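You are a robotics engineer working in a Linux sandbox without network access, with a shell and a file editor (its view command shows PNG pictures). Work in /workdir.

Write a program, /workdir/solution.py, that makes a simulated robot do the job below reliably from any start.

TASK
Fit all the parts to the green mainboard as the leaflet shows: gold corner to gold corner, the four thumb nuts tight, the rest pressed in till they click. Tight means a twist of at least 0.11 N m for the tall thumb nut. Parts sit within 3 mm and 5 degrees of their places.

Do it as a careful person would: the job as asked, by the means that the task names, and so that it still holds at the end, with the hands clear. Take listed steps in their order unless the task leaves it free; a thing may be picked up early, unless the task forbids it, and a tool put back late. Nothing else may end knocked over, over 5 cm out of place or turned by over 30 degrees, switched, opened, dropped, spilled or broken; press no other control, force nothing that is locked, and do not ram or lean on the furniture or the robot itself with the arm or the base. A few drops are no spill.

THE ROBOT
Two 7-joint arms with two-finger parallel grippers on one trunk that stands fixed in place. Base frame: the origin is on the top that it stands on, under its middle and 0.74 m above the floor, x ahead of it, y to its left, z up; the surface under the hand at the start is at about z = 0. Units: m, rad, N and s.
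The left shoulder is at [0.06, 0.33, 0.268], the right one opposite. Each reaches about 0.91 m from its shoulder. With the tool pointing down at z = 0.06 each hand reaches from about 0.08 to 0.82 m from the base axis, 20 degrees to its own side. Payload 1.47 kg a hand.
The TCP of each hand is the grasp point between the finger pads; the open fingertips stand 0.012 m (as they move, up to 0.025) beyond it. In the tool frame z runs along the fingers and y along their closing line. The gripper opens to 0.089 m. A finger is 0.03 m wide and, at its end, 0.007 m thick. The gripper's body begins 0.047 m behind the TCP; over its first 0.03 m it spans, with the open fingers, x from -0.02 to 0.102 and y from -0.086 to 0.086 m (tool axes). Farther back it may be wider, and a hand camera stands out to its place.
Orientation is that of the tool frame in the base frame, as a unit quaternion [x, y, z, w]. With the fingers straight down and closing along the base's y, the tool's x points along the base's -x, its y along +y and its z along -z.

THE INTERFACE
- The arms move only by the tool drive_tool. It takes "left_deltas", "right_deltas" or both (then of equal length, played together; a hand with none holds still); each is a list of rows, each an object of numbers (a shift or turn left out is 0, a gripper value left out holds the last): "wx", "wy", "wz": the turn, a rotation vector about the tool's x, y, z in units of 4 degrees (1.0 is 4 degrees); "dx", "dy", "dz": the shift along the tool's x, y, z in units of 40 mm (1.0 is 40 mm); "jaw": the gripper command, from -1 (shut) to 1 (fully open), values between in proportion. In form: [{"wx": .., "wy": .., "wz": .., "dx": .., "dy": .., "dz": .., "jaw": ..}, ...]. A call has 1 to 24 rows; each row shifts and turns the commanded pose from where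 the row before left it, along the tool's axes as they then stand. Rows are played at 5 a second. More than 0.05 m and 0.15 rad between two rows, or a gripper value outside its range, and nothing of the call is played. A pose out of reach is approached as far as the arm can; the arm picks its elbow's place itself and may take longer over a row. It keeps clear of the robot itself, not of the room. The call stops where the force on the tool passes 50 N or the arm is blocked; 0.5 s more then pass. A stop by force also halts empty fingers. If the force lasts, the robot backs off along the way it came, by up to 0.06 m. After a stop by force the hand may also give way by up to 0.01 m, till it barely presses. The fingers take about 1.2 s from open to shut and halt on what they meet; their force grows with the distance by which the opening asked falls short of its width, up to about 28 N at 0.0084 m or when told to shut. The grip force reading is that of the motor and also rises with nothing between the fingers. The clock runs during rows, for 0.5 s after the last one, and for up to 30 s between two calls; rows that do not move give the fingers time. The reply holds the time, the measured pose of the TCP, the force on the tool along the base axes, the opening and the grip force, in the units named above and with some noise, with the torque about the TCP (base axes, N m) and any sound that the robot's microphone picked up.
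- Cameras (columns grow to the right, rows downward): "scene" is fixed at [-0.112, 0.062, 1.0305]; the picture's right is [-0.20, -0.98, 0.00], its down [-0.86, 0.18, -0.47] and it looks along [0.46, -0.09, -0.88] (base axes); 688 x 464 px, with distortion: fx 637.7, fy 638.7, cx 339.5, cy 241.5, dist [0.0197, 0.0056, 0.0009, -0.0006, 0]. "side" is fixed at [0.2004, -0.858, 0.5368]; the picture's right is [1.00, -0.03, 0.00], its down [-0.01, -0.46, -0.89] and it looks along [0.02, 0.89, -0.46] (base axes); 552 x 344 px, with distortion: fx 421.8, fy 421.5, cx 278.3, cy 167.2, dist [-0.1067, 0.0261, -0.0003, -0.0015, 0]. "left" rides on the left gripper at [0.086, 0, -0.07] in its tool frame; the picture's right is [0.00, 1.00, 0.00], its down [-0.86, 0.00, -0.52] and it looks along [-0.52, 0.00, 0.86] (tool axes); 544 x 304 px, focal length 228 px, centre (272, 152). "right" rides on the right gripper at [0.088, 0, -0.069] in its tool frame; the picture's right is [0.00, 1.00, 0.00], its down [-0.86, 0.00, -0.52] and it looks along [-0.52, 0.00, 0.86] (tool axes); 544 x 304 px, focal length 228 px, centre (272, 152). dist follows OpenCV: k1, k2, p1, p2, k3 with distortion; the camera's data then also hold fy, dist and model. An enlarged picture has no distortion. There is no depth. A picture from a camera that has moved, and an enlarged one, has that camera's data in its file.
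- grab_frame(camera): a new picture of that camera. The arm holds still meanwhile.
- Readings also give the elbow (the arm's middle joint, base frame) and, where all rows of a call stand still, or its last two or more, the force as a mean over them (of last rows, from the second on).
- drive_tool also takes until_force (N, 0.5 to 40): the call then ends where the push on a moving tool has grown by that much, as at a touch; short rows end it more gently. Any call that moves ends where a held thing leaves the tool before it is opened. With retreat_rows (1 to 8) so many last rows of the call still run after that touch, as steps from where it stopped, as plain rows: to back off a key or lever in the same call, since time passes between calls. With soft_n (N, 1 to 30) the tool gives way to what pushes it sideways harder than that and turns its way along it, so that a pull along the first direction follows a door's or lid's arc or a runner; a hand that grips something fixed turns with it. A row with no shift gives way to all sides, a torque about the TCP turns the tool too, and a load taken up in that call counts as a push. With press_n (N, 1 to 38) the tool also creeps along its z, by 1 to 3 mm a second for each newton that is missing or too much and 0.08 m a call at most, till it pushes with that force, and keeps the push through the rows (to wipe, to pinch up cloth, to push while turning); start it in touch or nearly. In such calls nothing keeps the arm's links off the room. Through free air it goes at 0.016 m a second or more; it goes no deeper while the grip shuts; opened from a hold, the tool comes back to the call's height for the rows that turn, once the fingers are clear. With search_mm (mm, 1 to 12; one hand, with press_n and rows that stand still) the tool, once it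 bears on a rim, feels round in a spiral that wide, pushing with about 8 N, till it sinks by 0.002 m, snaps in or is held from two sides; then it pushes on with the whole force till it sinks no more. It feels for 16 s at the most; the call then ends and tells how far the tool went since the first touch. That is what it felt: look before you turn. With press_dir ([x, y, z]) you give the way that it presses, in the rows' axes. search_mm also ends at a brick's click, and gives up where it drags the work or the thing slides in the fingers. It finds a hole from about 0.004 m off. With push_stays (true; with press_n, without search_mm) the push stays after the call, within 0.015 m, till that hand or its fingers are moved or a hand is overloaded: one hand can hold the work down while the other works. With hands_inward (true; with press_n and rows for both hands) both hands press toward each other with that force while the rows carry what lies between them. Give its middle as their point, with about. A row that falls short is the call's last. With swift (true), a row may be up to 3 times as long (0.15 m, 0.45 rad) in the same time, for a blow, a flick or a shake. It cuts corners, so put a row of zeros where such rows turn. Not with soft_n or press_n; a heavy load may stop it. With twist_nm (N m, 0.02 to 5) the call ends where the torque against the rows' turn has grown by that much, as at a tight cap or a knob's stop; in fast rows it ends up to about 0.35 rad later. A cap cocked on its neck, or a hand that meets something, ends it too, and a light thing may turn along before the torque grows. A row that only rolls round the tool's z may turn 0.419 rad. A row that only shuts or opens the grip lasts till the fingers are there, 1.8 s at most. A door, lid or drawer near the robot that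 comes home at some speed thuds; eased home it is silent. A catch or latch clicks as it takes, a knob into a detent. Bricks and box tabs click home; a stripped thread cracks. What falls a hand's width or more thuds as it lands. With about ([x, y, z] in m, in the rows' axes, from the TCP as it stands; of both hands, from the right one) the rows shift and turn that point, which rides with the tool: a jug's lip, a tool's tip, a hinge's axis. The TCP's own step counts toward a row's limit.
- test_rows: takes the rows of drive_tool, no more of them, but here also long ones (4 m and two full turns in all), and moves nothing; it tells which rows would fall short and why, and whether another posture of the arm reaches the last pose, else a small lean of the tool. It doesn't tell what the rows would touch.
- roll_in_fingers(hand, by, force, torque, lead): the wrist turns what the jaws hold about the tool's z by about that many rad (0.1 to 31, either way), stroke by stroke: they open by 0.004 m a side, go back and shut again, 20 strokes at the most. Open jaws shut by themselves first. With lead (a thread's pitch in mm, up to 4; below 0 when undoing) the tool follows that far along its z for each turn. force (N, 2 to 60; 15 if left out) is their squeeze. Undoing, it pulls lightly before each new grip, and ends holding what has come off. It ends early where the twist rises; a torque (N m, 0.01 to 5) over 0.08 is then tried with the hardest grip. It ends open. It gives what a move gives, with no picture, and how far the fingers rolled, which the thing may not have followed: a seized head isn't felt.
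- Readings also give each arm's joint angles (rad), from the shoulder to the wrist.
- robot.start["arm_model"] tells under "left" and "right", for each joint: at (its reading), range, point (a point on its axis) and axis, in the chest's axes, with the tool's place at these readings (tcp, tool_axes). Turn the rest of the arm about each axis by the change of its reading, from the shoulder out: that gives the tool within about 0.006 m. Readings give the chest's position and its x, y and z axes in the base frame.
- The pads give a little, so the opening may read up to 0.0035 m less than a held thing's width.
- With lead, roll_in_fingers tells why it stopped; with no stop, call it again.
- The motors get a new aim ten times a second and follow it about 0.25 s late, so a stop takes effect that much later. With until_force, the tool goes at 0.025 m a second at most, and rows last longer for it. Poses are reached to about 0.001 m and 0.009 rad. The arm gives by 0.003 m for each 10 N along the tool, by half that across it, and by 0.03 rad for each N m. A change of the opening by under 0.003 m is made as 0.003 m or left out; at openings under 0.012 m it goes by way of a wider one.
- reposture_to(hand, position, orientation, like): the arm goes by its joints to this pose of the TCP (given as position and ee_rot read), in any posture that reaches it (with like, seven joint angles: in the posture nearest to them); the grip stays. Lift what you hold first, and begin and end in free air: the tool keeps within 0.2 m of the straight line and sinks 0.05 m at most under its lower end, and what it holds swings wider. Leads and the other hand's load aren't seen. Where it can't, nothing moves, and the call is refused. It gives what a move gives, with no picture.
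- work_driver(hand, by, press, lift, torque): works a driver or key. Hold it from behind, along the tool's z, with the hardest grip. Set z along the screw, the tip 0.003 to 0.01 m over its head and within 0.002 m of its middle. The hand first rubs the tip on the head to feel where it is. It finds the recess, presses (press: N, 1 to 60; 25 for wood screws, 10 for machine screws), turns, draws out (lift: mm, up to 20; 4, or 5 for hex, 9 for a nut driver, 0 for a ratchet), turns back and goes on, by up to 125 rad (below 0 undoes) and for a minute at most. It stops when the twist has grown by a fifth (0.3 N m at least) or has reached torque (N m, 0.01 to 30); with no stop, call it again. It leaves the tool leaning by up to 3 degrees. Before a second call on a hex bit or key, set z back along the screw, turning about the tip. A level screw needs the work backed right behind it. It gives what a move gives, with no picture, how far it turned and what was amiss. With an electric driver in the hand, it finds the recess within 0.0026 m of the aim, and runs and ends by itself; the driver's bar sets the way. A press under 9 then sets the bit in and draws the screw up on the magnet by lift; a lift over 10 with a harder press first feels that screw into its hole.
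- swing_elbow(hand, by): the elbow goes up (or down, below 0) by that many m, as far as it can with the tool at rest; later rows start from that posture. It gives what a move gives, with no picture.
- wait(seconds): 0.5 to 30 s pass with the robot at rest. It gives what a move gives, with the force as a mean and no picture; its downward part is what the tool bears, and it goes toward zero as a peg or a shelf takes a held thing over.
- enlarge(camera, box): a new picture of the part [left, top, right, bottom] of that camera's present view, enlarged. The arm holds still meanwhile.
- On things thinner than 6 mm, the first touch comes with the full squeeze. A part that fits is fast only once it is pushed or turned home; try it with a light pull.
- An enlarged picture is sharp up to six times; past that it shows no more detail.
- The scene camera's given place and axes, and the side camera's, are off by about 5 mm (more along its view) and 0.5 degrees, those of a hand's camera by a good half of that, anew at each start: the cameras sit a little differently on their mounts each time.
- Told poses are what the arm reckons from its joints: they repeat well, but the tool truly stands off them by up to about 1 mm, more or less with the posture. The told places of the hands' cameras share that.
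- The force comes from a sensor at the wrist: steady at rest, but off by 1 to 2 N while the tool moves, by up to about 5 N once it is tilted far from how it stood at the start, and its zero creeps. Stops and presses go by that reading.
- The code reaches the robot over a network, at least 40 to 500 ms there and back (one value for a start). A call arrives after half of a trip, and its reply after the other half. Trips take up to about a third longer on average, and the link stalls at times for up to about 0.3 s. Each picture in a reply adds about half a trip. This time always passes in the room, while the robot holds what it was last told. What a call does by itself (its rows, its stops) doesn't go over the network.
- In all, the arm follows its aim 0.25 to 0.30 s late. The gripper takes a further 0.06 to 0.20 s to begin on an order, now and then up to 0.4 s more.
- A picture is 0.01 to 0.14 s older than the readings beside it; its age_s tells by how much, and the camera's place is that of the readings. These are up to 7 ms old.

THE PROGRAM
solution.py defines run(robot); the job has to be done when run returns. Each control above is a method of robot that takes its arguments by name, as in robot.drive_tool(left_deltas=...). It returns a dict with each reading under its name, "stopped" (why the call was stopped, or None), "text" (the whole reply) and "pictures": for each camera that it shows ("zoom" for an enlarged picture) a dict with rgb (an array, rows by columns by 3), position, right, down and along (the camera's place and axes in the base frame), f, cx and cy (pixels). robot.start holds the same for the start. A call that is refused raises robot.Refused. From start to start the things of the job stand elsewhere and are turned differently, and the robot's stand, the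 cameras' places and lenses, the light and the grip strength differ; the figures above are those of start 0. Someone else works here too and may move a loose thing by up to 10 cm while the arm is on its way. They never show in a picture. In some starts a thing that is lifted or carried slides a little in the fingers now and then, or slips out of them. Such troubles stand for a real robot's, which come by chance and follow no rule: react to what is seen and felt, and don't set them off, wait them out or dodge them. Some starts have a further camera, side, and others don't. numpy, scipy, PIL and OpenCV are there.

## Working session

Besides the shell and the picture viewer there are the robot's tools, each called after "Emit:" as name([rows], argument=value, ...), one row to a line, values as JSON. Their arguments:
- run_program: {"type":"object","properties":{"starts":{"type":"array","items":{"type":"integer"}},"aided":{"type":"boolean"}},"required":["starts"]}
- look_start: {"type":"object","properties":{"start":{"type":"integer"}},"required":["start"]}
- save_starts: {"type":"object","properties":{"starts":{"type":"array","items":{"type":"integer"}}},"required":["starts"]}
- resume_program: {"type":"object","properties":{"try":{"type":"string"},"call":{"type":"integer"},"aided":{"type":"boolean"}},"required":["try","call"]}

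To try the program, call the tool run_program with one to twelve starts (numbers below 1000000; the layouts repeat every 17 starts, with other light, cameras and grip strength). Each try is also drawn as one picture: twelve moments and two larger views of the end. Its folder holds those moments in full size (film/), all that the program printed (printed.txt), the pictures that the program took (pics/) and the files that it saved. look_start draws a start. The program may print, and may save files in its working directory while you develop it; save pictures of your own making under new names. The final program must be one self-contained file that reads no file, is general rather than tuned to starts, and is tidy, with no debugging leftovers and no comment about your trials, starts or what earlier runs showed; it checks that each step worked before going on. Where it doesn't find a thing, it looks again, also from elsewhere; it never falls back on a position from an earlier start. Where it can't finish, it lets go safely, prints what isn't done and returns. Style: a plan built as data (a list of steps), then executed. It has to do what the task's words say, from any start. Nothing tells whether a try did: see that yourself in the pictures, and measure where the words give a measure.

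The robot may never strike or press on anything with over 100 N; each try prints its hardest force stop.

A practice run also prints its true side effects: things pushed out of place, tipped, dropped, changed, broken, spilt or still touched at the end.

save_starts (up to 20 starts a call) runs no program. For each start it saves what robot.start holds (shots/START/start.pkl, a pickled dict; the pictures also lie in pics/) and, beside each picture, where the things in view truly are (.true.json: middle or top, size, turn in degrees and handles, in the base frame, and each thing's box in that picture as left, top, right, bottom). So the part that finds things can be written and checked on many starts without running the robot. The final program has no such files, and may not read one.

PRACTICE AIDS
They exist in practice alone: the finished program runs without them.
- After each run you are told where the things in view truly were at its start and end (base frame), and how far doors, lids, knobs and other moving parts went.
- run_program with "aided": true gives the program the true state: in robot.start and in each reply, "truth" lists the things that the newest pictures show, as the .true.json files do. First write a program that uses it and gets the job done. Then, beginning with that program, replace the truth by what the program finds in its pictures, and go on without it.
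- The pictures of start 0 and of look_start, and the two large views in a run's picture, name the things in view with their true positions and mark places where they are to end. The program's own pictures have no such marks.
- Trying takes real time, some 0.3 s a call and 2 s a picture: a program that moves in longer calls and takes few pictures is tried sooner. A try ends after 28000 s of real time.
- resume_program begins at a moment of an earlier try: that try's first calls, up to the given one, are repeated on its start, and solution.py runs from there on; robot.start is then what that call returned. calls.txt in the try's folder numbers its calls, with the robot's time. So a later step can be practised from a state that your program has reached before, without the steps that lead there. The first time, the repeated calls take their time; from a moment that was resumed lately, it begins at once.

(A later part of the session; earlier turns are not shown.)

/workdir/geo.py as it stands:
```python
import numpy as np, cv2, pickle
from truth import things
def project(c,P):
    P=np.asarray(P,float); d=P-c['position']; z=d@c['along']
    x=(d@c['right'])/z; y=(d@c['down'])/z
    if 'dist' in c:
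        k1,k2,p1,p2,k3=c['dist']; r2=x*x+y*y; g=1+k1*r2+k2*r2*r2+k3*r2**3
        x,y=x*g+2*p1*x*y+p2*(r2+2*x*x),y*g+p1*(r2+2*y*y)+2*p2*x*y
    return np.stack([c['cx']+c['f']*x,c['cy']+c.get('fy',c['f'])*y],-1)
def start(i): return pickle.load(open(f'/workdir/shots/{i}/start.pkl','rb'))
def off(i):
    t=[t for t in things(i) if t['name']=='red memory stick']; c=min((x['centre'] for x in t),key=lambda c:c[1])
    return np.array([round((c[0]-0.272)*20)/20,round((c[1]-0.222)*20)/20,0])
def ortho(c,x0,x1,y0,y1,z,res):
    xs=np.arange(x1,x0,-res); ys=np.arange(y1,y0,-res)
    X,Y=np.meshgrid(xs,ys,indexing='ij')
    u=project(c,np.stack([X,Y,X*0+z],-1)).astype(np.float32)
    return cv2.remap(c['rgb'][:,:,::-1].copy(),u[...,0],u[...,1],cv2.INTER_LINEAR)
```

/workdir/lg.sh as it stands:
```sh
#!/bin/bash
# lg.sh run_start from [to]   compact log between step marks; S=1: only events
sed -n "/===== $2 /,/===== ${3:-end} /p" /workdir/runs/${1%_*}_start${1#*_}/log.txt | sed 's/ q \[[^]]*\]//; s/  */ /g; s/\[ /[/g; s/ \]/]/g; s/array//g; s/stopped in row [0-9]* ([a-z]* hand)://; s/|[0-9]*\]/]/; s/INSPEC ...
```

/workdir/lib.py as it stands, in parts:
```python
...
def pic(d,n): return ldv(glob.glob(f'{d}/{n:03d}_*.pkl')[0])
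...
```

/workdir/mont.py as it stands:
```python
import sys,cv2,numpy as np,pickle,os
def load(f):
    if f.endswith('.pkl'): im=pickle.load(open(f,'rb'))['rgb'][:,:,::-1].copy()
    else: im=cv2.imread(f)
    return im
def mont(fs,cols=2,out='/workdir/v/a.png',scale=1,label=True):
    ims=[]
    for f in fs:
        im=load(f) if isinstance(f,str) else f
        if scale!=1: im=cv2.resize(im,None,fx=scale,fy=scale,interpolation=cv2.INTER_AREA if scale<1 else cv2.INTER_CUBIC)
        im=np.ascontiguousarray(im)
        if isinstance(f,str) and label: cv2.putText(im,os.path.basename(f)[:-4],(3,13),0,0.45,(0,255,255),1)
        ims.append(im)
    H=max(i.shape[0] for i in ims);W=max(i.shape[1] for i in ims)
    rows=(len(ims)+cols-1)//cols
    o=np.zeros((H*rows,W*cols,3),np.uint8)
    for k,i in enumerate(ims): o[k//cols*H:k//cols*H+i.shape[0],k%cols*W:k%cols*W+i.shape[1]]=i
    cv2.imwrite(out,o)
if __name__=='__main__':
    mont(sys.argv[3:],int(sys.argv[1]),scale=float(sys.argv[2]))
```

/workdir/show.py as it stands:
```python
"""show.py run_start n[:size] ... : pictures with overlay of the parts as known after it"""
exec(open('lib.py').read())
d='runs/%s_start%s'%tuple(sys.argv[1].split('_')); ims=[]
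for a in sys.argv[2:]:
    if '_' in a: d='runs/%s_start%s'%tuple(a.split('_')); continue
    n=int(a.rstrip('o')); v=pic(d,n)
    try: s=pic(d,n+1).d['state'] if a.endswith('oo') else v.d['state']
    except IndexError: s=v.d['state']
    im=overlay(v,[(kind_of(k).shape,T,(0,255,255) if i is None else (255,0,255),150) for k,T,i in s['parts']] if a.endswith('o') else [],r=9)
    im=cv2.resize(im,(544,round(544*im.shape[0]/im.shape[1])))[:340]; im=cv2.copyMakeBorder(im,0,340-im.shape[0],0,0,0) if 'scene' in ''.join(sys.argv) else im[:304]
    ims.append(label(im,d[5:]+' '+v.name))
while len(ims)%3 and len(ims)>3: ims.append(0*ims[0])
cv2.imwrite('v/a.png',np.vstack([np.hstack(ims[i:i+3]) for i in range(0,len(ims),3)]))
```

View /workdir/v/a.png

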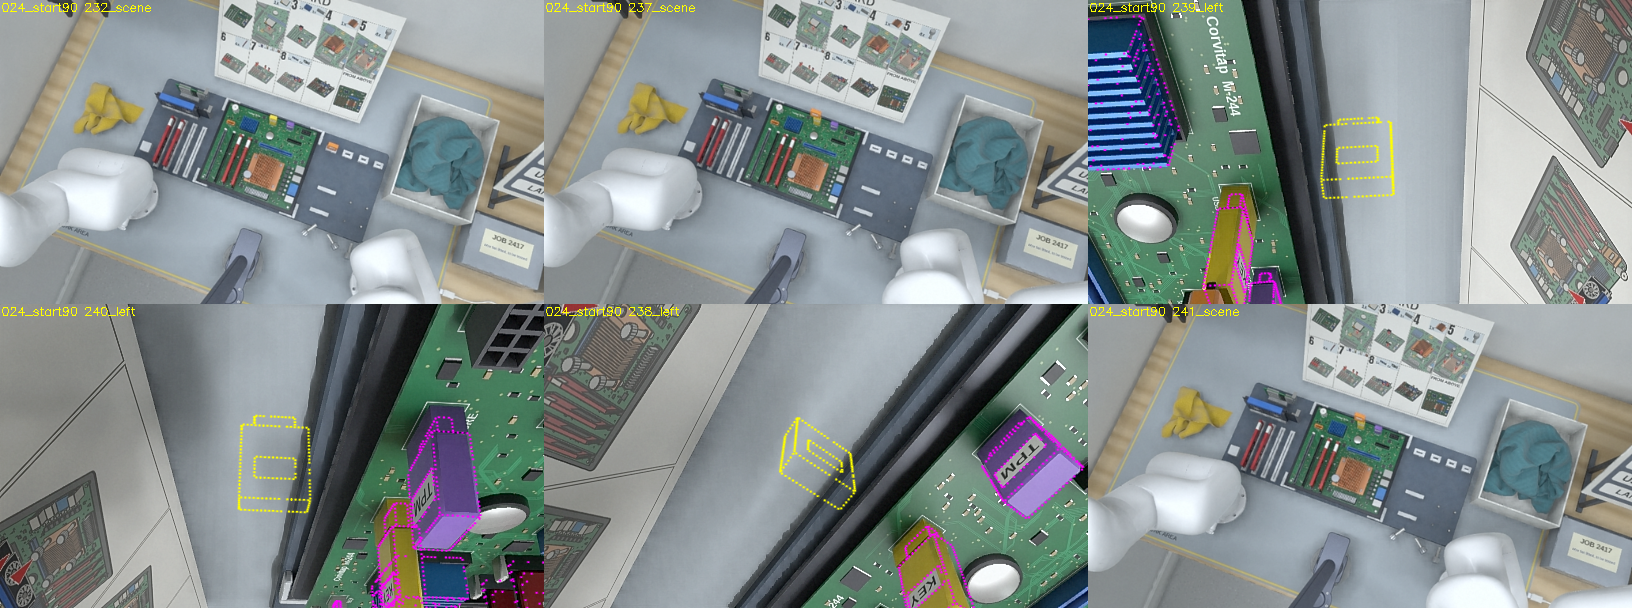

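```bash
cd /workdir; cat > /tmp/t.py <<'E'
exec(open('lib.py').read())
d='runs/024_start90'
a,b=pic(d,232),pic(d,237)
df=np.clip(128+3*(b.rgb.astype(int)-a.rgb),0,255).astype(np.uint8)
print(a.rgb.mean((0,1)),b.rgb.mean((0,1)), np.abs(a.T-b.T).max())
print(cv2.phaseCorrelate(*(np.float32(cv2.cvtColor(v.rgb,cv2.COLOR_RGB2GRAY)) for v in (a,b))))
d2='runs/024_start94'
import glob
ns=[int(f.split('/')[-1][:3]) for f in sorted(glob.glob(d2+'/*scene.pkl'))]
print(ns[:30])
cv2.imwrite('v/a.png',np.hstack([df[...,::-1],b.rgb[...,::-1]]))
E
python /tmp/t.py;  S=1 W=150 ./lg.sh 024_94 2 3 | grep -v -e SIGHT -e CHANGE | head -40
```

```text
[135.6  143.65 144.72] [129.49 137.34 138.67] 0.0
((-0.0210074625245511, -0.019446930615288238), 0.8762676181616607)
[1, 12, 13, 14, 15, 16, 17, 18, 19, 20, 23, 36, 41, 52, 57, 61, 65, 69, 73, 78, 83, 88, 92, 96, 101, 105, 110, 122, 127, 150]
[306] ===== 2 clock 305.9 pic 51 call 152
[318] PIN narrow heat sink -> 0.67 [188.1 146.7 9.3] r[69.3 24.5 19.9]
[325] PIN narrow heat sink -> 0.64 [188 146.6 9.5] r[70.3 25.1 19.6]
[325] PIN boot module -> 0.59 [173.7 84.3 11.5] r[0 1.6 -179.8]
[325] PICK right c5.1 ['Site', 'Sharing'] tilt 8/75 58.0 [70.0, 68.0] [0 -2.4 11]
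[334] CONFIRM 0.85 [0.86 0.98 1] [0.59 -0.43 0.04]
[343] DROP narrow heat sink [188.2 146.3 23.6] r[70.3 24.6 19.3]
[346] SETBACK the narrow heat sink was let go 56
[361] PIN narrow heat sink -> 0.11 [272 -53.2 38.2] r[131.3 96.4 0.9]
[366] PIN narrow heat sink -> 0.11 [271.6 -54.3 20.3] r[-4.9 -5.3 75.5]
[366] SETBACK the narrow heat sink is not where it was seen 60
[390] PIN narrow heat sink -> 0.30 [71.6 -209.2 129.3] r[95.3 -95.1 -47.5]
[395] PIN narrow heat sink -> 0.20 [62.6 -200 132.3] r[-9.8 77.7 -8]
[395] SETBACK the narrow heat sink is not where it was seen 64
[417] PIN narrow heat sink -> 0.31 [48.9 212.9 26.5] r[179.6 -1.1 3.4]
[424] PIN narrow heat sink -> 0.22 [28.8 245.7 34.6] r[12.3 -34 165.6]
[424] SETBACK the narrow heat sink is not where it was seen 68
[444] PIN narrow heat sink -> 0.30 [-13.7 269.1 158] r[-57.1 60.5 62.5]
[452] OFF GOAL [0.2 -0.01 -0.21 0 0.02 0.01 -0.01]
[452] PIN narrow heat sink -> 0.18 [-49.8 281.4 158.8] r[14 -148.9 -80.1]
[452] SETBACK the narrow heat sink is not where it was seen 72
[465] PIN narrow heat sink -> 0.28 [-189.7 268.1 131.5] r[-0.1 151.3 96]
[472] PIN narrow heat sink -> 0.34 [-190.2 273.1 149.7] r[1.3 172.9 46.2]
[479] PIN narrow heat sink -> 0.22 [-176.1 307.9 143] r[32.7 59 -71]
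[479] SETBACK the narrow heat sink is not where it was seen 77
[488] ===== 2 clock 487.6 pic 77 call 226
[499] PIN narrow heat sink -> 0.07 [-156.2 386.4 96.3] r[1 -154.8 -7.9]
[502] PIN narrow heat sink -> 0.32 [-150.8 380.1 86.8] r[-108.7 -0.8 -112.5]
[507] PIN narrow heat sink -> 0.14 [-152.6 401.9 95.7] r[-113.3 89.4 -9.2]
[507] SETBACK the narrow heat sink is not where it was seen 82
[522] PIN narrow heat sink -> 0.14 [-246.6 417.1 9.7] r[-0.8 -40.8 -174.8]
[527] PIN narrow heat sink -> 0.31 [-232 419.2 5.1] r[-0.3 69.1 165.8]
[533] PIN narrow heat sink -> 0.29 [-224.1 419.5 4.8] r[-1.1 67.5 164.9]
[533] SETBACK the narrow heat sink is not where it was seen 87
[553] PIN narrow heat sink -> 0.08 [-252.8 383.9 130.5] r[16.7 146.6 -90.2]
[560] PIN narrow heat sink -> 0.01 [-257.3 424.8 119.4] r[-38.5 -162.3 9]
[560] SETBACK the narrow heat sink is not where it was seen 91
[573] PIN narrow heat sink -> 0.13 [-316.1 -94.7 21.9] r[-114.6 -115.3 24]
[580] PIN narrow heat sink -> 0.13 [-302.9 -61.8 29.1] r[-104.2 105 -37]
[580] SETBACK the narrow heat sink is not where it was seen 95
```

View /workdir/v/a.png

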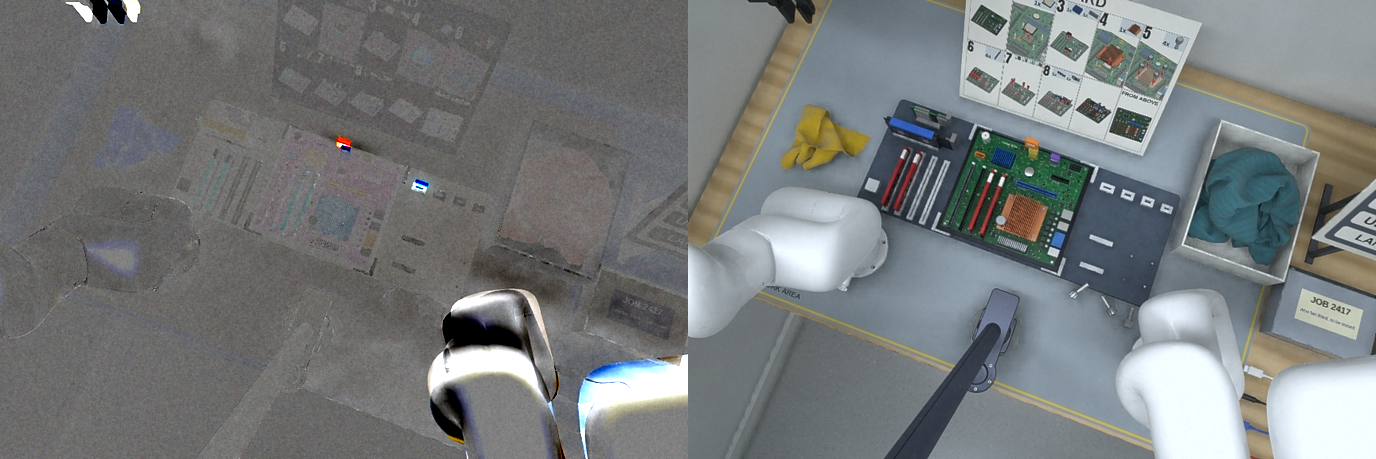

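```bash
cd /workdir; S=1 W=150 ./lg.sh 024_91 0 1 | grep -v -e SIGHT -e CHANGE | head -32;  S=1 W=150 ./lg.sh 024_91 14 15 | grep -v -e SIGHT -e CHANGE | head -32; S=1 W=150 ./lg.sh 024_91 16 17 | grep -v -e SIGHT -e CHANGE | head -14;  S=1 W=150 ./lg.sh 024_93 17 | grep -v -e SIGHT -e CHANGE | head -16; S=1 W=150 ./lg.sh 024_90 17 | grep -v -e SIGHT -e CHANGE | head -16
```

```text
[90] ===== 0 clock 89.5 pic 21 call 42
[101] PIN processor -> 0.51 [-290.8 -78.6 22.1] r[0.2 0.8 -89.6]
[105] PIN processor -> 0.50 [-290.4 -79 21.6] r[0.5 0.8 0.3]
[105] PIN memory stick -> 0.65 [-247.7 -47 11.7] r[0.1 1 -0]
[105] PICK right c3.9 ['Site', 'Site'] tilt 14/15 38.0 [45.0, 47.0] [0 -7.6 4.5]
[130] CONFIRM 0.75 [0.78 0.93 1] [-0.13 -0.1 -0.02]
[149] DROP processor [-78.2 19.8 243.5] r[6.6 -4 2.9]
[150]  r [-80.1 15.2 271.3] F [-0.4 -0.3 0.1] w48.3 heard: thud
[152] SETBACK the processor was let go 26
[155] OFF GOAL [0.28 -0.01 -0.27 -0 -0.01 0 0.01]
[169] PIN processor -> 0.49 [-149.7 20.1 24.3] r[-12.2 39.8 5]
[172] PIN processor -> 0.50 [-149.7 20.2 24.3] r[-12.9 39.6 4.7]
[172] PIN graphics card -> 0.46 [-243 50.9 11.4] r[0.5 -0.4 0.5]
[172] PIN memory stick -> 0.24 [-160.9 -45.2 14.2] r[1.5 -6.4 -2.6]
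[172] PICK left c17.3 ['Site', 'Site'] tilt 56/15 38.0 [45.0, 47.0] [-7.6 0 4.5]
[194] CONFIRM 0.77 [0.81 0.92 0.87] [-0.28 -0.35 0.08]
[198]  l [-124.7 29.1 50.4] F [-0.1 -1.3 -0.4] w44.7  TOUCH 
[202] SETBACK the fingers did not get round the processor 31
[214] PIN processor -> 0.52 [-150.2 20.3 24.4] r[-6.8 38 3.6]
[217] PIN processor -> 0.49 [-150.2 20.2 24.3] r[-7.3 38.3 3.8]
[221] PIN processor -> 0.49 [-150 20.4 24.2] r[-8.1 38.1 4.1]
[221] PIN graphics card -> 0.40 [-243.4 51.1 11.5] r[0.6 -0.4 0.8]
[221] PIN memory stick -> 0.52 [-161.9 -46.6 13.3] r[0 -14.7 -0.2]
[221] PIN memory stick -> 0.34 [-189.8 -46.4 11.5] r[0.4 -1.8 -0.2]
[221] PICK left c12.6 ['Site', 'Site'] tilt 53/15 38.0 [42.0, 47.0] [-7.6 0 4.5]
[238] CONFIRM 0.78 [0.8 0.95 0.97] [-0.23 -0.38 -0.1]
[242]  l [-126.6 25.6 52.1] F [-0.2 -1.3 -0.4] w41.6  TOUCH 
[246] SETBACK the fingers did not get round the processor 36
[258] PIN processor -> 0.52 [-150.1 20.2 23.7] r[-8.3 37.9 3.7]
[261] PIN processor -> 0.51 [-150.1 20.3 23.7] r[-7.7 37.7 3.4]
[265] PIN processor -> 0.50 [-150 20.4 23.9] r[-8.3 38 3.8]
[265] SETBACK the processor is not where it was seen 40
[1634] ===== 14 clock 1634.5 pic 208 call 734
[1651] PIN beeper -> 0.62 [182.9 113.4 17.9] r[-34.1 -82 -23.5]
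[1659] PIN beeper -> 0.62 [183.2 113.4 17.6] r[-35.7 -81.2 -21.2]
[1659] PIN boot module -> 0.57 [173.5 84.7 11.3] r[0.3 -2.1 179.8]
[1659] PICK left c9.3 ['Site'] tilt 17/75 16.0 [28.0] [-3.2 0 13]
[1683] CONFIRM 0.75 [0.76 0.97 0.99] [0.55 -0.5 0.14]
[1692] LAY 1.3 [240.6 16.3 43.4] r[157.1 -50.3 14.1]
[1696] DROP beeper [184.7 113 97.6] r[-36.2 -81.8 -20.7]
[1697]  l [171.8 128.1 118.7] F [0.1 -0.6 0.9] w25.6 heard: thud
[1699] SETBACK the beeper was let go 213
[1714] PIN beeper -> 0.64 [130.1 140.9 8.5] r[88.3 47.9 71.2]
[1718] PIN beeper -> 0.65 [129.5 140.8 8.3] r[69.9 65.5 50.7]
[1718] PICK left c11.5 ['Site'] tilt 7/87 23.598364124321314 [35.598364124321314] [6.85 -3 9.54]
[1734] CONFIRM 0.73 [0.75 0.94 0.81] [0.53 -0.83 0.13]
[1738]  l [143.9 141.5 32.2] F [0.5 -0.4 0.7] w35.7  TOUCH 
[1742] SETBACK the fingers did not get round the beeper 218
[1758] PIN beeper -> 0.57 [130.1 141.1 7.4] r[-79.7 71.1 -96.3]
[1763] PIN beeper -> 0.55 [129.8 140.6 8.4] r[-73.4 77.1 -85.7]
[1772] PIN beeper -> 0.57 [129.8 140.9 8.2] r[-70.7 74.3 -86.8]
[1772] PICK right c12.1 ['Site'] tilt 9/90 23.598364124321314 [35.598364124321314] [-4.89 3 9.96]
[1780] CONFIRM 0.69 [0.7 0.99 0.95] [-0.04 0.22 0.19]
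[1785]  r [141.1 147.6 36.1] F [0.4 -0.6 -0.8] w35.9  TOUCH 
[1788] SETBACK the fingers did not get round the beeper 223
[1808] PIN beeper -> 0.57 [129.9 140.6 7.8] r[64 69.1 46.4]
[1813] PIN beeper -> 0.59 [130 140.5 7.8] r[60.5 69.8 44.6]
[1818] PIN beeper -> 0.61 [129.7 140.7 8.1] r[-74.4 73.6 -88.2]
[1818] SETBACK the beeper is not where it was seen 227
[1836] PIN beeper -> 0.25 [-8.9 198.2 56.4] r[72.6 -27.1 30.7]
[1844] PIN beeper -> 0.24 [-6.4 195.2 61.5] r[139.2 42.5 -25.1]
[1844] SETBACK the beeper is not where it was seen 231
[1860] PIN beeper -> 0.27 [30 199.3 87.1] r[-78.6 -91.1 -75]
[1868] PIN beeper -> 0.26 [15.3 202.1 77.8] r[10.3 77.5 151]
[2215] ===== 16 clock 2214.6 pic 290 call 1000
[2219] PIN graphics card -> 0.52 [-243.3 51 11.6] r[0.3 -0.5 0.5]
[2226] PIN graphics card -> 0.49 [-243.5 51.2 11.6] r[0.4 -0.3 0.5]
[2226] PIN memory stick -> 0.53 [-161.6 -46.8 13.1] r[0.2 -16.1 -0]
[2226] PIN memory stick -> 0.51 [-190.9 -46.8 11.9] r[-0.1 -0.1 -0.3]
[2226] PIN network card -> 0.44 [-233.7 97 11.5] r[-0.1 0 0.2]
[2226] PICK right c1.4 ['Site', 'Site'] tilt 0/0 15.0 [27.0, 24.0] [1.5 0 46.6]
[2241] CONFIRM 0.64 [0.65 0.96 0.87] [0.75 -0.18 0.02]
[2253] DROP graphics card [-52.8 70.2 122.3] r[8.1 -2.6 1.1]
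[2256] SETBACK the graphics card was let go 295
[2270] PIN graphics card -> 0.16 [-124 27.7 45.8] r[81.6 10 11.5]
[2277] PIN graphics card -> 0.06 [-99.8 7 88.3] r[6 109.6 -94.6]
[2277] SETBACK the graphics card is not where it was seen 299
[2466] OFF GOAL [-0.18 -0 0.18 0 -0.01 -0 0.01]
[1738] ===== 17 clock 1738.1 pic 266 call 897
[1750] PIN network card -> 0.65 [-268.6 110.7 19.4] r[15.1 -130.8 -102.4]
[1755] PIN network card -> 0.60 [-268.6 110.7 19.5] r[15.3 -130.8 -102.6]
[1755] PICK left c7.4 ['Site', 'Sharing'] tilt 17/90 43.9 [55.9, 53.9] [-43.6 1 29.45]
[1762] CONFIRM 0.74 [0.75 0.98 0.95] [-0.16 0.25 -0.02]
[1771] TAKE c1.1 tilt 0 10.0 [8 0 39.1]
[1773] MEET 2.4 [-225.5 29.3 124.6] r[36.6 36.4 96.2]
[1777] DROP network card [-241.5 35.1 112.8] r[30.6 52.6 98.5]
[1780] SETBACK the network card was let go 271
[1787] PIN network card -> 0.33 [-183.5 -10.2 24.4] r[47.5 87.6 91]
[1793] PIN network card -> 0.62 [-183.1 -8.5 31.2] r[55.9 98.2 79.9]
[1793] PIN memory stick -> 0.59 [-190.3 -47.7 13.4] r[-0 -14.6 0]
[1793] PIN memory stick -> 0.64 [-219.9 -56.9 22] r[0.1 -88 -0]
[1793] SETBACK the fingers cannot get at the network card 275
[1812] PIN network card -> 0.64 [-183 -8.4 30.8] r[55 97.8 80.3]
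[1817] PIN network card -> 0.51 [-184.6 -7.9 30.8] r[56.4 96.2 79.4]
[2256] ===== 17 clock 2256.4 pic 306 call 1085
[2273] PIN network card -> 0.58 [-233.7 95.4 12.1] r[-0.3 -0.4 0.1]
[2278] PIN network card -> 0.55 [-233.9 96 12.2] r[0.2 -0.1 -0.1]
[2278] PICK left c1.0 ['Site', 'Site'] tilt 0/0 10.0 [22.0, 19.0] [4.8 0 35.8]
[2285] CONFIRM 0.77 [0.77 0.99 1] [-0.07 -0.04 -0.08]
[2297] DROP network card [0.3 101.6 130.9] r[0.6 0.9 0]
[2300] SETBACK the network card was let go 311
[2310] PIN network card -> 0.28 [-2.6 175.8 10.3] r[76.2 -0.4 1.4]
[2317] PIN network card -> 0.41 [-6.4 175.4 6.5] r[75.5 -4.9 5.4]
[2317] SETBACK the fingers cannot get at the network card 315
[2335] PIN network card -> 0.35 [-4.5 175.2 8] r[75.8 -8.2 3.7]
[2340] PIN network card -> 0.33 [-4.6 175.3 8.4] r[77.6 -7.6 3.5]
[2347] PIN network card -> 0.34 [-4.5 175.4 8.5] r[77.8 -7.6 3.6]
[2347] SETBACK the fingers cannot get at the network card 319
[2360] PIN network card -> 0.34 [-4.7 175.5 8.1] r[77.2 -7.6 4.1]
[2366] PIN network card -> 0.38 [-5.1 174.8 7.8] r[76.9 -6.6 4.3]
```

```bash
cd /workdir; python show.py 024_91 28oo 30o 215oo 217o 298o 297 024_93 274oo 273oo 024_90 314oo 313oo 024_94 56 024_96 1
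```

```text
(no output)
```

View /workdir/v/a.png

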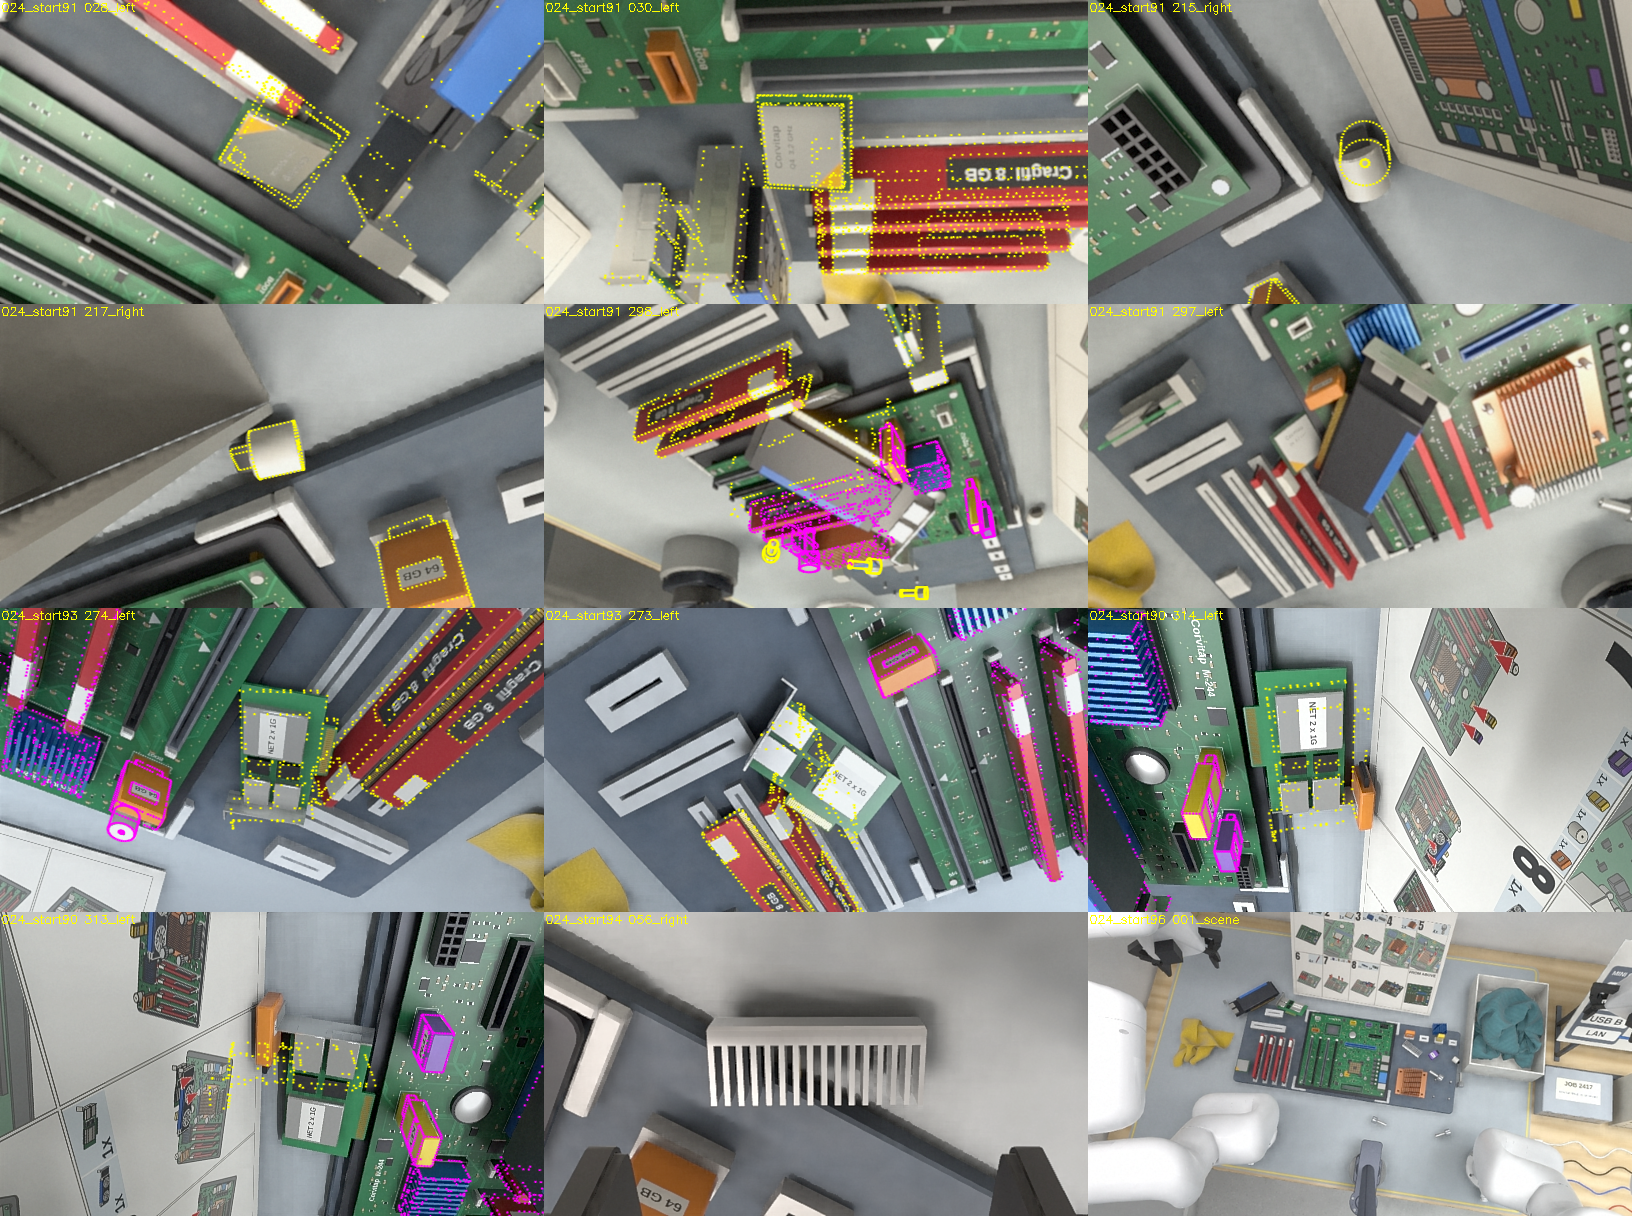

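```bash
cd /workdir; cat src/40_models.py; sed -n 25,60p lib.py; cat t_events.py
```

```text
# ---------------------------------------------------------------------------
# The things. In the board's frame x runs to the right, y away from the reader
# of its print and z up from the bench. A part's origin is the middle of its foot.
# ---------------------------------------------------------------------------

PCB_TOP = 28.0
CORNERS = [(i, j) for i in (-1, 1) for j in (-1, 1)]
CPU_AT = np.array([31.0, -40.0])
STUDS = [CPU_AT + (34 * i, 29 * j) for i, j in CORNERS]
MEMORY_SLOTS = [(x, -38.0) for x in (-33, -57, -81, -105)]


def socket(x, y, wide, deep, top, colour, wall=1.3):
    return frame(x, y, wide, deep, wall, PCB_TOP, top, colour)


def cpu_guides():
    x, y = CPU_AT
    return [block(x + i * a, y + j * b, wide, deep, PCB_TOP, 35.1,
                  "gold" if i == j == -1 else "black") for i, j in CORNERS
            for a, b, wide, deep in ((17.25, 21.5, 10.7, 2.2), (21.5, 17.25, 2.2, 10.7))]


def fins(count, wide, deep, thickness, z0, z1, colour):
    ends = (wide - thickness) / 2
    return [block(x, 0, thickness, deep, z0, z1, colour) for x in np.linspace(-ends, ends, count)]


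BOARD = Shape(
    [box(-120.5, 123.5, -110, 110, 26.4, PCB_TOP, "green"),
     block(*CPU_AT, 31, 31, PCB_TOP, 32.2, "gold"), rod(9.5, 58, 20, PCB_TOP, 32.6, "metal"),
     box(83, 109, 92.8, 102, PCB_TOP, 38.4, "black"),
     box(103.4, 124.5, -74, -40, PCB_TOP, 41.5, "blue")]
    + [box(103.4, 124.5, y0, y1, PCB_TOP, top, "metal")
       for y0, y1, top in ((-17.2, 2, 55), (-38.3, -22.3, 44.5), (-96, -80, 55))]
    + socket(-100, 94, 15.2, 7.9, 35.7, "white") + socket(-100, 56, 21.5, 8.3, 35.7, "orange")
    + socket(5, 94, 17.2, 9.7, 38.7, "yellow") + socket(51, 97, 18.4, 9.3, 35.7, "purple")
    + socket(75, 64, 40.7, 7.9, 36.4, "black") + socket(37, 27, 90.7, 8, 36.5, "blue")
    + socket(-51, 66, 44.3, 34.3, 33.3, "black") + socket(31, -98, 62.2, 16.5, 33.3, "black")
    + [block(*at, 7.6, 139.8, PCB_TOP, 34.9, "black") for at in MEMORY_SLOTS] + cpu_guides()
    + [rod(*at, d, z0, z1, "metal") for at in STUDS
       for d, z0, z1 in ((8, PCB_TOP, 39.75), (5, 39.75, 53.35))]
    + [block(85.1, y, 8.3, 8.3, PCB_TOP, 34.8, "black") for y in range(-78, 0, 12)]
    + [rod(95.9, y, 6, PCB_TOP, 35.6, "metal") for y in range(-78, 0, 12)], step=4)

COMPONENTS = Shape(BOARD.solids[1:])

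# The mat that carries the board, with its tray and the parts' holders.
MAT = Shape([box(-316, 324, -125, 125, 0, 10)])
TRAY = Shape([box(-129.5, 132.5, -120, 120, 10, 26)])
PEDESTAL = Shape([block(-289.9, -79.7, 22, 22, 10, 22)])
HOLDERS = Shape(
    [block(1.5 + 135 * i, 108 * j, 7, 36, 10, 24) for i, j in CORNERS]
    + [block(1.5 + 119 * i, 123.5 * j, 26, 5, 10, 24) for i, j in CORNERS]
    + [block(x, y, wide, deep, 10, top) for x, y, wide, deep, top in (
        (172.3, 85.4, 29, 16, 18.6), (217.3, 85.4, 26, 17, 18.8), (260.4, 85.4, 24.5, 17.2, 21.6),
        (302.1, 85.4, 23, 15.8, 18.3), (-243.4, 50, 104, 21, 19), (-233.4, 95.9, 54, 21, 19),
        (196, -24.7, 49, 9, 17), (196, -84.1, 49, 9, 17))]
    + [block(-163 - 28 * k, -48, 12.5, 140, 10, 17.7) for k in range(4)]
    + [rod(x, y, 4.6, 10, 19.7) for x in (263.6, 307.6) for y in (-34.4, -84.4)])

# The room that the things beside the mat take up: a box of rags, a glove and another job.
NEIGHBOURS = Shape(
    [box(342, 540, 3, 272, 0, 97), box(365, 515, 30, 245, 0, 140), box(-500, -338, -90, 70, 0, 45),
     box(540, 1200, 20, 350, 0, 400), box(520, 1200, -300, 20, 0, 130)])

WALLS = Shape([box(-900, -630, -1000, 700, 0, 1200), box(-900, 1500, 425, 700, 0, 1200)])

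LEAFLET = Shape([box(-210, 210, 0, 3, 0, 297, "white")], step=12)
LEAFLET_RIM = Shape([box(-218, 218, -3, 6, -6, 305)])
LEAFLET_LEAN = turn(X, -29)

# The room that is kept clear of as long as the leaflet, the parts or the bench are not yet seen.
LEAFLET_ROOM = Shape([box(-320, 330, y, 420, 0, top) for y, top in ((135, 90), (185, 180), (235, 270))])
PARTS_ROOM = Shape([box(-400, 400, -200, 200, 0, 60)])
UNSEEN = Shape([box(x, 1000, y, 1000, 0, top) for x, y, top in (
    (140, -900, 150), (460, -900, 300), (690, -900, 1200), (-900, 580, 1200))])


@dataclass(eq=False)
class Kind:
    """A kind of part.

    Each grip is a solid and the axis along which the jaws span it. Each rest is a direction
    of the part that can point up as it lies. Mouth is the height at which it meets its socket.
    Symmetry is the number of ways round that it fits, or 0 for any. Guises is the number of
    ways round that look alike but for its last solid, a coloured mark. Least is the merit that
    a close look at it must reach; it is higher for those that other things resemble. Twins are
    poses, from its own, in which it looks much the same.
    """
    name: str
    colour: str
    solids: list
    grips: list
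    rests: list
    mouth: float
    symmetry: int = 2
    bulk: list = None
    mass: float = 0.02
    guises: int = 1
    least: float = 0.25
    twins: tuple = ()

    @cached_property
    def shape(self):
        """As the cameras see it."""
        size = Shape(self.solids).radius
        return Shape(self.solids, float(np.clip(size / 16, 1.2, 3.5)), bool(self.twins))

    @cached_property
    def body(self):
        """As the fingers meet it."""
        return Shape(self.bulk or self.solids)

    @cached_property
    def blade(self):
        """The way along its plug, of length 0 for a square plug and 1 for a thin one."""
        extent = Shape(self.solids[:1]).extent[:2]
        return np.eye(3)[extent.argmax()] * (1 - extent.min() / extent.max())

    @property
    def pitch(self):
        """The size of the cells in which to search for it."""
        return 1.2 if self.shape.radius < 35 else 2.0

    @lru_cache(None)
    def stances(self, leaning):
        """Poses in which it can rest on the level 0 over the origin, or also lean there."""
        lean = min(25, 800 / self.shape.radius)
        leans = [np.eye(3)] + [rotation(axis, lean) for axis in (X, -X, Y, -Y) if leaning]
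        poses = []
        for up, R in itertools.product(unit(self.rests), leans):
            T = pose(R @ Rotation.align_vectors([Z], [up])[0].as_matrix()) @ shift(*-self.shape.centre)
            T[2, 3] -= apply(T, self.body.wire)[:, 2].min()
            ways = self.symmetry if abs(up[2]) > 0.99 else 1
            poses += [turn(Z, yaw) @ T for yaw in range(0, 360 // (ways or 4), 10 if ways else 45)]
        return np.array(poses)


def module(name, colour, plug, wide, deep, height, mouth):
    case = block(0, 0, wide, deep, plug[2], height, colour)
    pins = block(0, 0, *plug[:2], 0, plug[2], "black")
    middle = 0.41 * plug[2] + 0.59 * height
    label = block(0, 0, 15.2, deep + 0.1, middle - 4.5, middle + 4.5)
    grips = [(case, 1), (case, 0), (block(0, 0, *plug[:2], 0, height), 2)]
    return Kind(name, colour, [pins, case, label], grips, [Z, Y, X], mouth, bulk=[pins, case],
                least=0.36)


def heat_sink(name, colour, count, wide, deep, height, mass):
    whole = block(0, 0, wide, deep, 0, height, colour)
    return Kind(name, colour, [block(0, 0, wide, deep, 0, 5.5, colour)]
                + fins(count, wide, deep, 1.6, 5.5, height, colour),
                [(whole, 1), (whole, 0), (whole, 2)], [Z, Y, -Z] + [X] * (wide < 50), 33.3,
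                bulk=[whole], mass=mass, least=0.34,
                twins=[shift(z=height + base) @ turn(X, 180) for base in (0, 5.5)])


PROCESSOR = Kind(
    "processor", "metal",
    [block(0, 0, 38, 38, 0, 1.5, "green"), block(0, 0, 32.4, 32.4, 1.5, 5, "metal"),
     box(-15.9, -10.9, -15.9, -10.9, 4.9, 5.06, "gold")],
    [(block(0, 0, 38, 38, 0, 5), axis) for axis in (0, 1)], [Z, -Z], 35.1, symmetry=1,
    bulk=[block(0, 0, 38, 38, 0, 5)], guises=4, least=0.36)
BLUE_SINK = heat_sink("blue heat sink", "blue", 11, 40, 30, 19, 0.03)
NARROW_SINK = heat_sink("narrow heat sink", "metal", 16, 58, 12, 22, 0.03)
COPPER_SINK = Kind(
    "copper heat sink", "copper",
    [block(0, 0, 84, 76, 4, 7, "copper"), block(0, 0, 32, 32, 0, 4, "copper")]
    + fins(15, 50, 75, 1.2, 7, 29, "copper")
    + [rod(34 * i, 29 * j, 6.2, 6.95, 7.05) for i, j in CORNERS],
    [(block(0, 0, 50, 75, 7, 29), 0), (block(0, 0, 50, 75, 7, 29), 1)], [Z, -Z, Y], 49.4, mass=0.36,
    bulk=[block(0, 0, 84, 76, 4, 7), block(0, 0, 32, 32, 0, 4), block(0, 0, 50, 75, 7, 29)])
NUT = Kind(
    "thumb nut", "metal",
    [rod(0, 0, 10.6, 0, 2, "metal"), rod(0, 0, 9.1, 2, 27.5, "metal"),
     rod(0, 0, 19.6, 27.5, 42, "metal")],
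    [(rod(0, 0, 20, 28, 42), 0), (rod(0, 0, 11, 0, 28), 0), (block(0, 0, 8, 8, 0, 42), 2)],
    [X + 0.16 * Z, Z, -Z], 53.35, symmetry=0, mass=0.03, least=0.35,
    bulk=[rod(0, 0, 20, 28, 42), rod(0, 0, 11, 0, 28)])
MEMORY = Kind(
    "memory stick", "red",
    [block(0, 0, 1.4, 133, 0, 31), block(0, 0, 6.6, 128.5, 6.8, 31.7, "red"),
     box(-3.35, 3.35, -51.5, 7.6, 12.3, 25), box(-3.36, 3.36, 38.3, 58.3, 19.2, 31.76, "white")],
    [(block(0, 0, 6.8, 128, 7, 28.5), 0), (block(0, 0, 1.4, 128, 0, 32), 2)], [Z, X, -X], 34.9,
    symmetry=1, guises=2, bulk=[block(0, 0, 1.4, 133, 0, 31), block(0, 0, 6.8, 128.5, 6.8, 32)])
SECURITY = module("security module", "purple", (13, 4, 7), 18.7, 9.6, 31, 35.7)
KEY = module("licence key", "yellow", (12, 4.5, 10.5), 18, 9, 46, 38.7)
BOOT = module("boot module", "orange", (16, 3, 7), 25.8, 9, 39, 35.7)
BEEPER = Kind(
    "beeper", "white",
    [block(0, 0, 10, 2.1, 0, 7, "black"), rod(0, 0, 15.9, 7, 21.8, "white"),
     rod(0, 0, 2.7, 21.75, 21.85)],
    [(rod(0, 0, 16, 7, 22), 0), (block(0, 0, 10, 1.9, 0, 22), 2)], [Z, X, Y, X + Y, X - Y, -Z], 35.7,
    least=0.45)
BEEPER_PLUG = Shape(BEEPER.solids[:1], step=0.8)
GRAPHICS = Kind(
    "graphics card", "blue",
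    [block(0, 0, 84.5, 1.6, 0, 7.5, "gold"), box(-61, 86.5, -0.8, 0.8, 7.5, 61.4, "black"),
     box(-58, 58.8, -6.5, 6.5, 9, 61.4, "black"), box(-45, 48.3, -7.5, 7.5, 53.7, 61.9, "blue"),
     box(72, 86.5, -2.5, 7.3, 15, 30.6, "metal"), box(72, 86.5, -2.5, 7.3, 37, 53.7, "metal"),
     box(86.5, 87.5, -3, 14.8, 7.5, 69.6, "metal"), box(87.5, 96.5, -3, 14.8, 68.6, 69.6, "metal")],
    [(box(-45, 48, -7.5, 7.5, 40, 62), 1), (box(-32, 32, -0.8, 0.8, 0, 62), 2)], [Z, Y, -Y], 36.5,
    symmetry=1, mass=0.15)
NETWORK = Kind(
    "network card", "green",
    [block(0, 0, 34.6, 1.6, 0, 7.5), box(-34, 48, -0.8, 0.8, 7.5, 51.4, "green"),
     box(-23.9, 8, -4.9, 4.9, 15.9, 49.2, "metal"), box(48, 49, -2.9, 15, 7.5, 59.5, "metal"),
     box(49, 58, -2.9, 15, 58.5, 59.5, "metal")]
    + [box(12, 22.8, -3.6, 3.6, z, z + 13, "black") for z in (16.5, 34)]
    + [box(27, 48, -5, 5, z, z + 16, "metal") for z in (13.8, 32.6)],
    [(box(-24, 8, -5, 5, 16, 49), 1), (box(-13, 13, -0.8, 0.8, 0, 51.4), 2),
     (box(-34, -18, -0.8, 0.8, 7.5, 51.4), 2)], [Z, Y, -Y], 36.4, symmetry=1, mass=0.04)


# The kinds that are easiest to tell come first, so that they are not taken for the others.
KINDS = [COPPER_SINK, GRAPHICS, MEMORY, NETWORK, BLUE_SINK, KEY, BOOT, SECURITY, NARROW_SINK, PROCESSOR,
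         NUT, BEEPER]


@dataclass(frozen=True)
class Step:
    """Fit one part of this kind at this seat on the board, as this picture of the leaflet shows.

    It is only laid in, pushed till it clicks, laid in and then pressed, or screwed down.
    """
    picture: int
    kind: Kind
    seat: tuple
    fastening: str


PLAN = [
    Step(2, PROCESSOR, (*CPU_AT, 31.2), "press"),
    Step(3, BLUE_SINK, (-51, 66, 29.3), "click"),
    Step(3, NARROW_SINK, (31, -98, 29.3), "click"),
    Step(4, COPPER_SINK, (*CPU_AT, 36.3), "lay"),
    *[Step(5, NUT, (*STUDS[k], 43.6), "screw") for k in (0, 3, 1, 2)],
    *[Step(6, MEMORY, (*at, 29.2), "click") for at in MEMORY_SLOTS],
    Step(7, SECURITY, (51, 97, 29.1), "click"),
    Step(7, KEY, (5, 94, 29.1), "click"),
    Step(7, BEEPER, (-99.7, 94, 29.8), "click"),
    Step(7, BOOT, (-100, 56, 29.1), "click"),
    Step(8, GRAPHICS, (37, 27, 29.6), "click"),
    Step(8, NETWORK, (75, 64, 30), "click"),
]
def ldv(f):
    d=pickle.load(open(f,'rb')); v=View(d['rgb'] if 'rgb' in d else cv2.imdecode(d['jpg'],1),d['T'],d['f'],*d['c']); v.d=d; v.name=os.path.basename(f)[:-4]
    if 'screens' in d: v.screens=[(Shape(s),T) for s,T in d['screens']]
    else: v.screens=[(fingers(w) if d['tool'] is not None and distance(P,d['tool'])<1 else gripper(w),P) for w,P in d['hands']]
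    return v
def data(st,pat,run='01[12]'): return [ldv(f) for f in sorted(glob.glob(f'/workdir/runs/{run}_start{st}/*_{pat}.pkl'))]
def pic(d,n): return ldv(glob.glob(f'{d}/{n:03d}_*.pkl')[0])
def tiles_of(st):
    hs,B,C=pickle.load(open('/workdir/cal.pkl','rb'))[st]; vs=data(st,'whole')+data(st,'tile')
    for v in vs: v.T=C@v.T
    return B,vs
def restore(s,robot=None):
    class R: start={**s['reply'],'pictures':None}
    b=Bench(robot or R); BB[0]=b; b.camera_error=s['camera_error']
    b.furnish(s['board'],(LEAFLET,s['leaflet'][0]) if s['leaflet'] else (LEAFLET_ROOM,s['board']))
    b.parts=[Part(kind_of(k),T,None if i is None else PLAN[i]) for k,T,i in s['parts']]
    for h,d in zip(b.hands,s['hands']):
        h.__dict__.update(d); h.held=None if d['held'] is None else b.parts[d['held']]
    return b
TN={'processor':'new processor','memory stick':'red memory stick','thumb nut':'tall thumb nut'}
"""events(run): the examine() events of a run: (dir, kind, views, state, logged score)"""
exec(open('lib.py').read())
import re
def clocks(d):
    f=d+'/clocks.pk'
    if not os.path.exists(f):
        pickle.dump([(int(os.path.basename(p).split('_')[0]),os.path.basename(p).split('_')[1][:-4],pickle.load(open(p,'rb'))['state']['reply']['clock']) for p in sorted(glob.glob(d+'/[0-9]*_*.pkl'))],open(f,'wb'))
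    return sorted(pickle.load(open(f,'rb')))
def events(run):
    for d in sorted(glob.glob(f'runs/{run}_start*')):
        C=clocks(d); L=open(d+'/log.txt').read().splitlines(); nv=0; ev=None
        for l in L:
            t=float(l[1:l.index('|')]) if l.startswith('[') and '|' in l[:8] else 0
            m=re.search(r'PIN ([a-z ]+?) \[.*-> ([\d.]+)',l)
            if m and (ev is None or ev['kind']==m[1] and t>ev['t']+1):
                n=max(k for k,c,tt in C if tt<t+0.6); ev=dict(d=d,kind=m[1],t=t,n=n,count=2 if ev is None else 3,score=float(m[2]))
            if ev and ('PICK' in l or 'SETBACK' in l):
                ev['end']=l.split('] ',1)[1][:40]; yield ev; ev=None
def load(ev):
    vs=[pic(ev['d'],ev['n']-i) for i in range(ev['count'])]; b=restore(vs[0].d['state']); kind=next(k for k in KINDS if k.name==ev['kind'])
    p=min(b.loose(kind),key=lambda p:length(vs[0].project(p.centre)-vs[0].size/2)+length(vs[1].project(p.centre)-vs[1].size/2))
    return b,p,vs
def after(ev,p):
    s=pic(ev['d'],ev['n']+1).d['state']; c=[T for k,T,i in s['parts'] if kind_of(k) is p.kind]
    return min(c,key=lambda T:distance(T,p.pose)) if c else None
```

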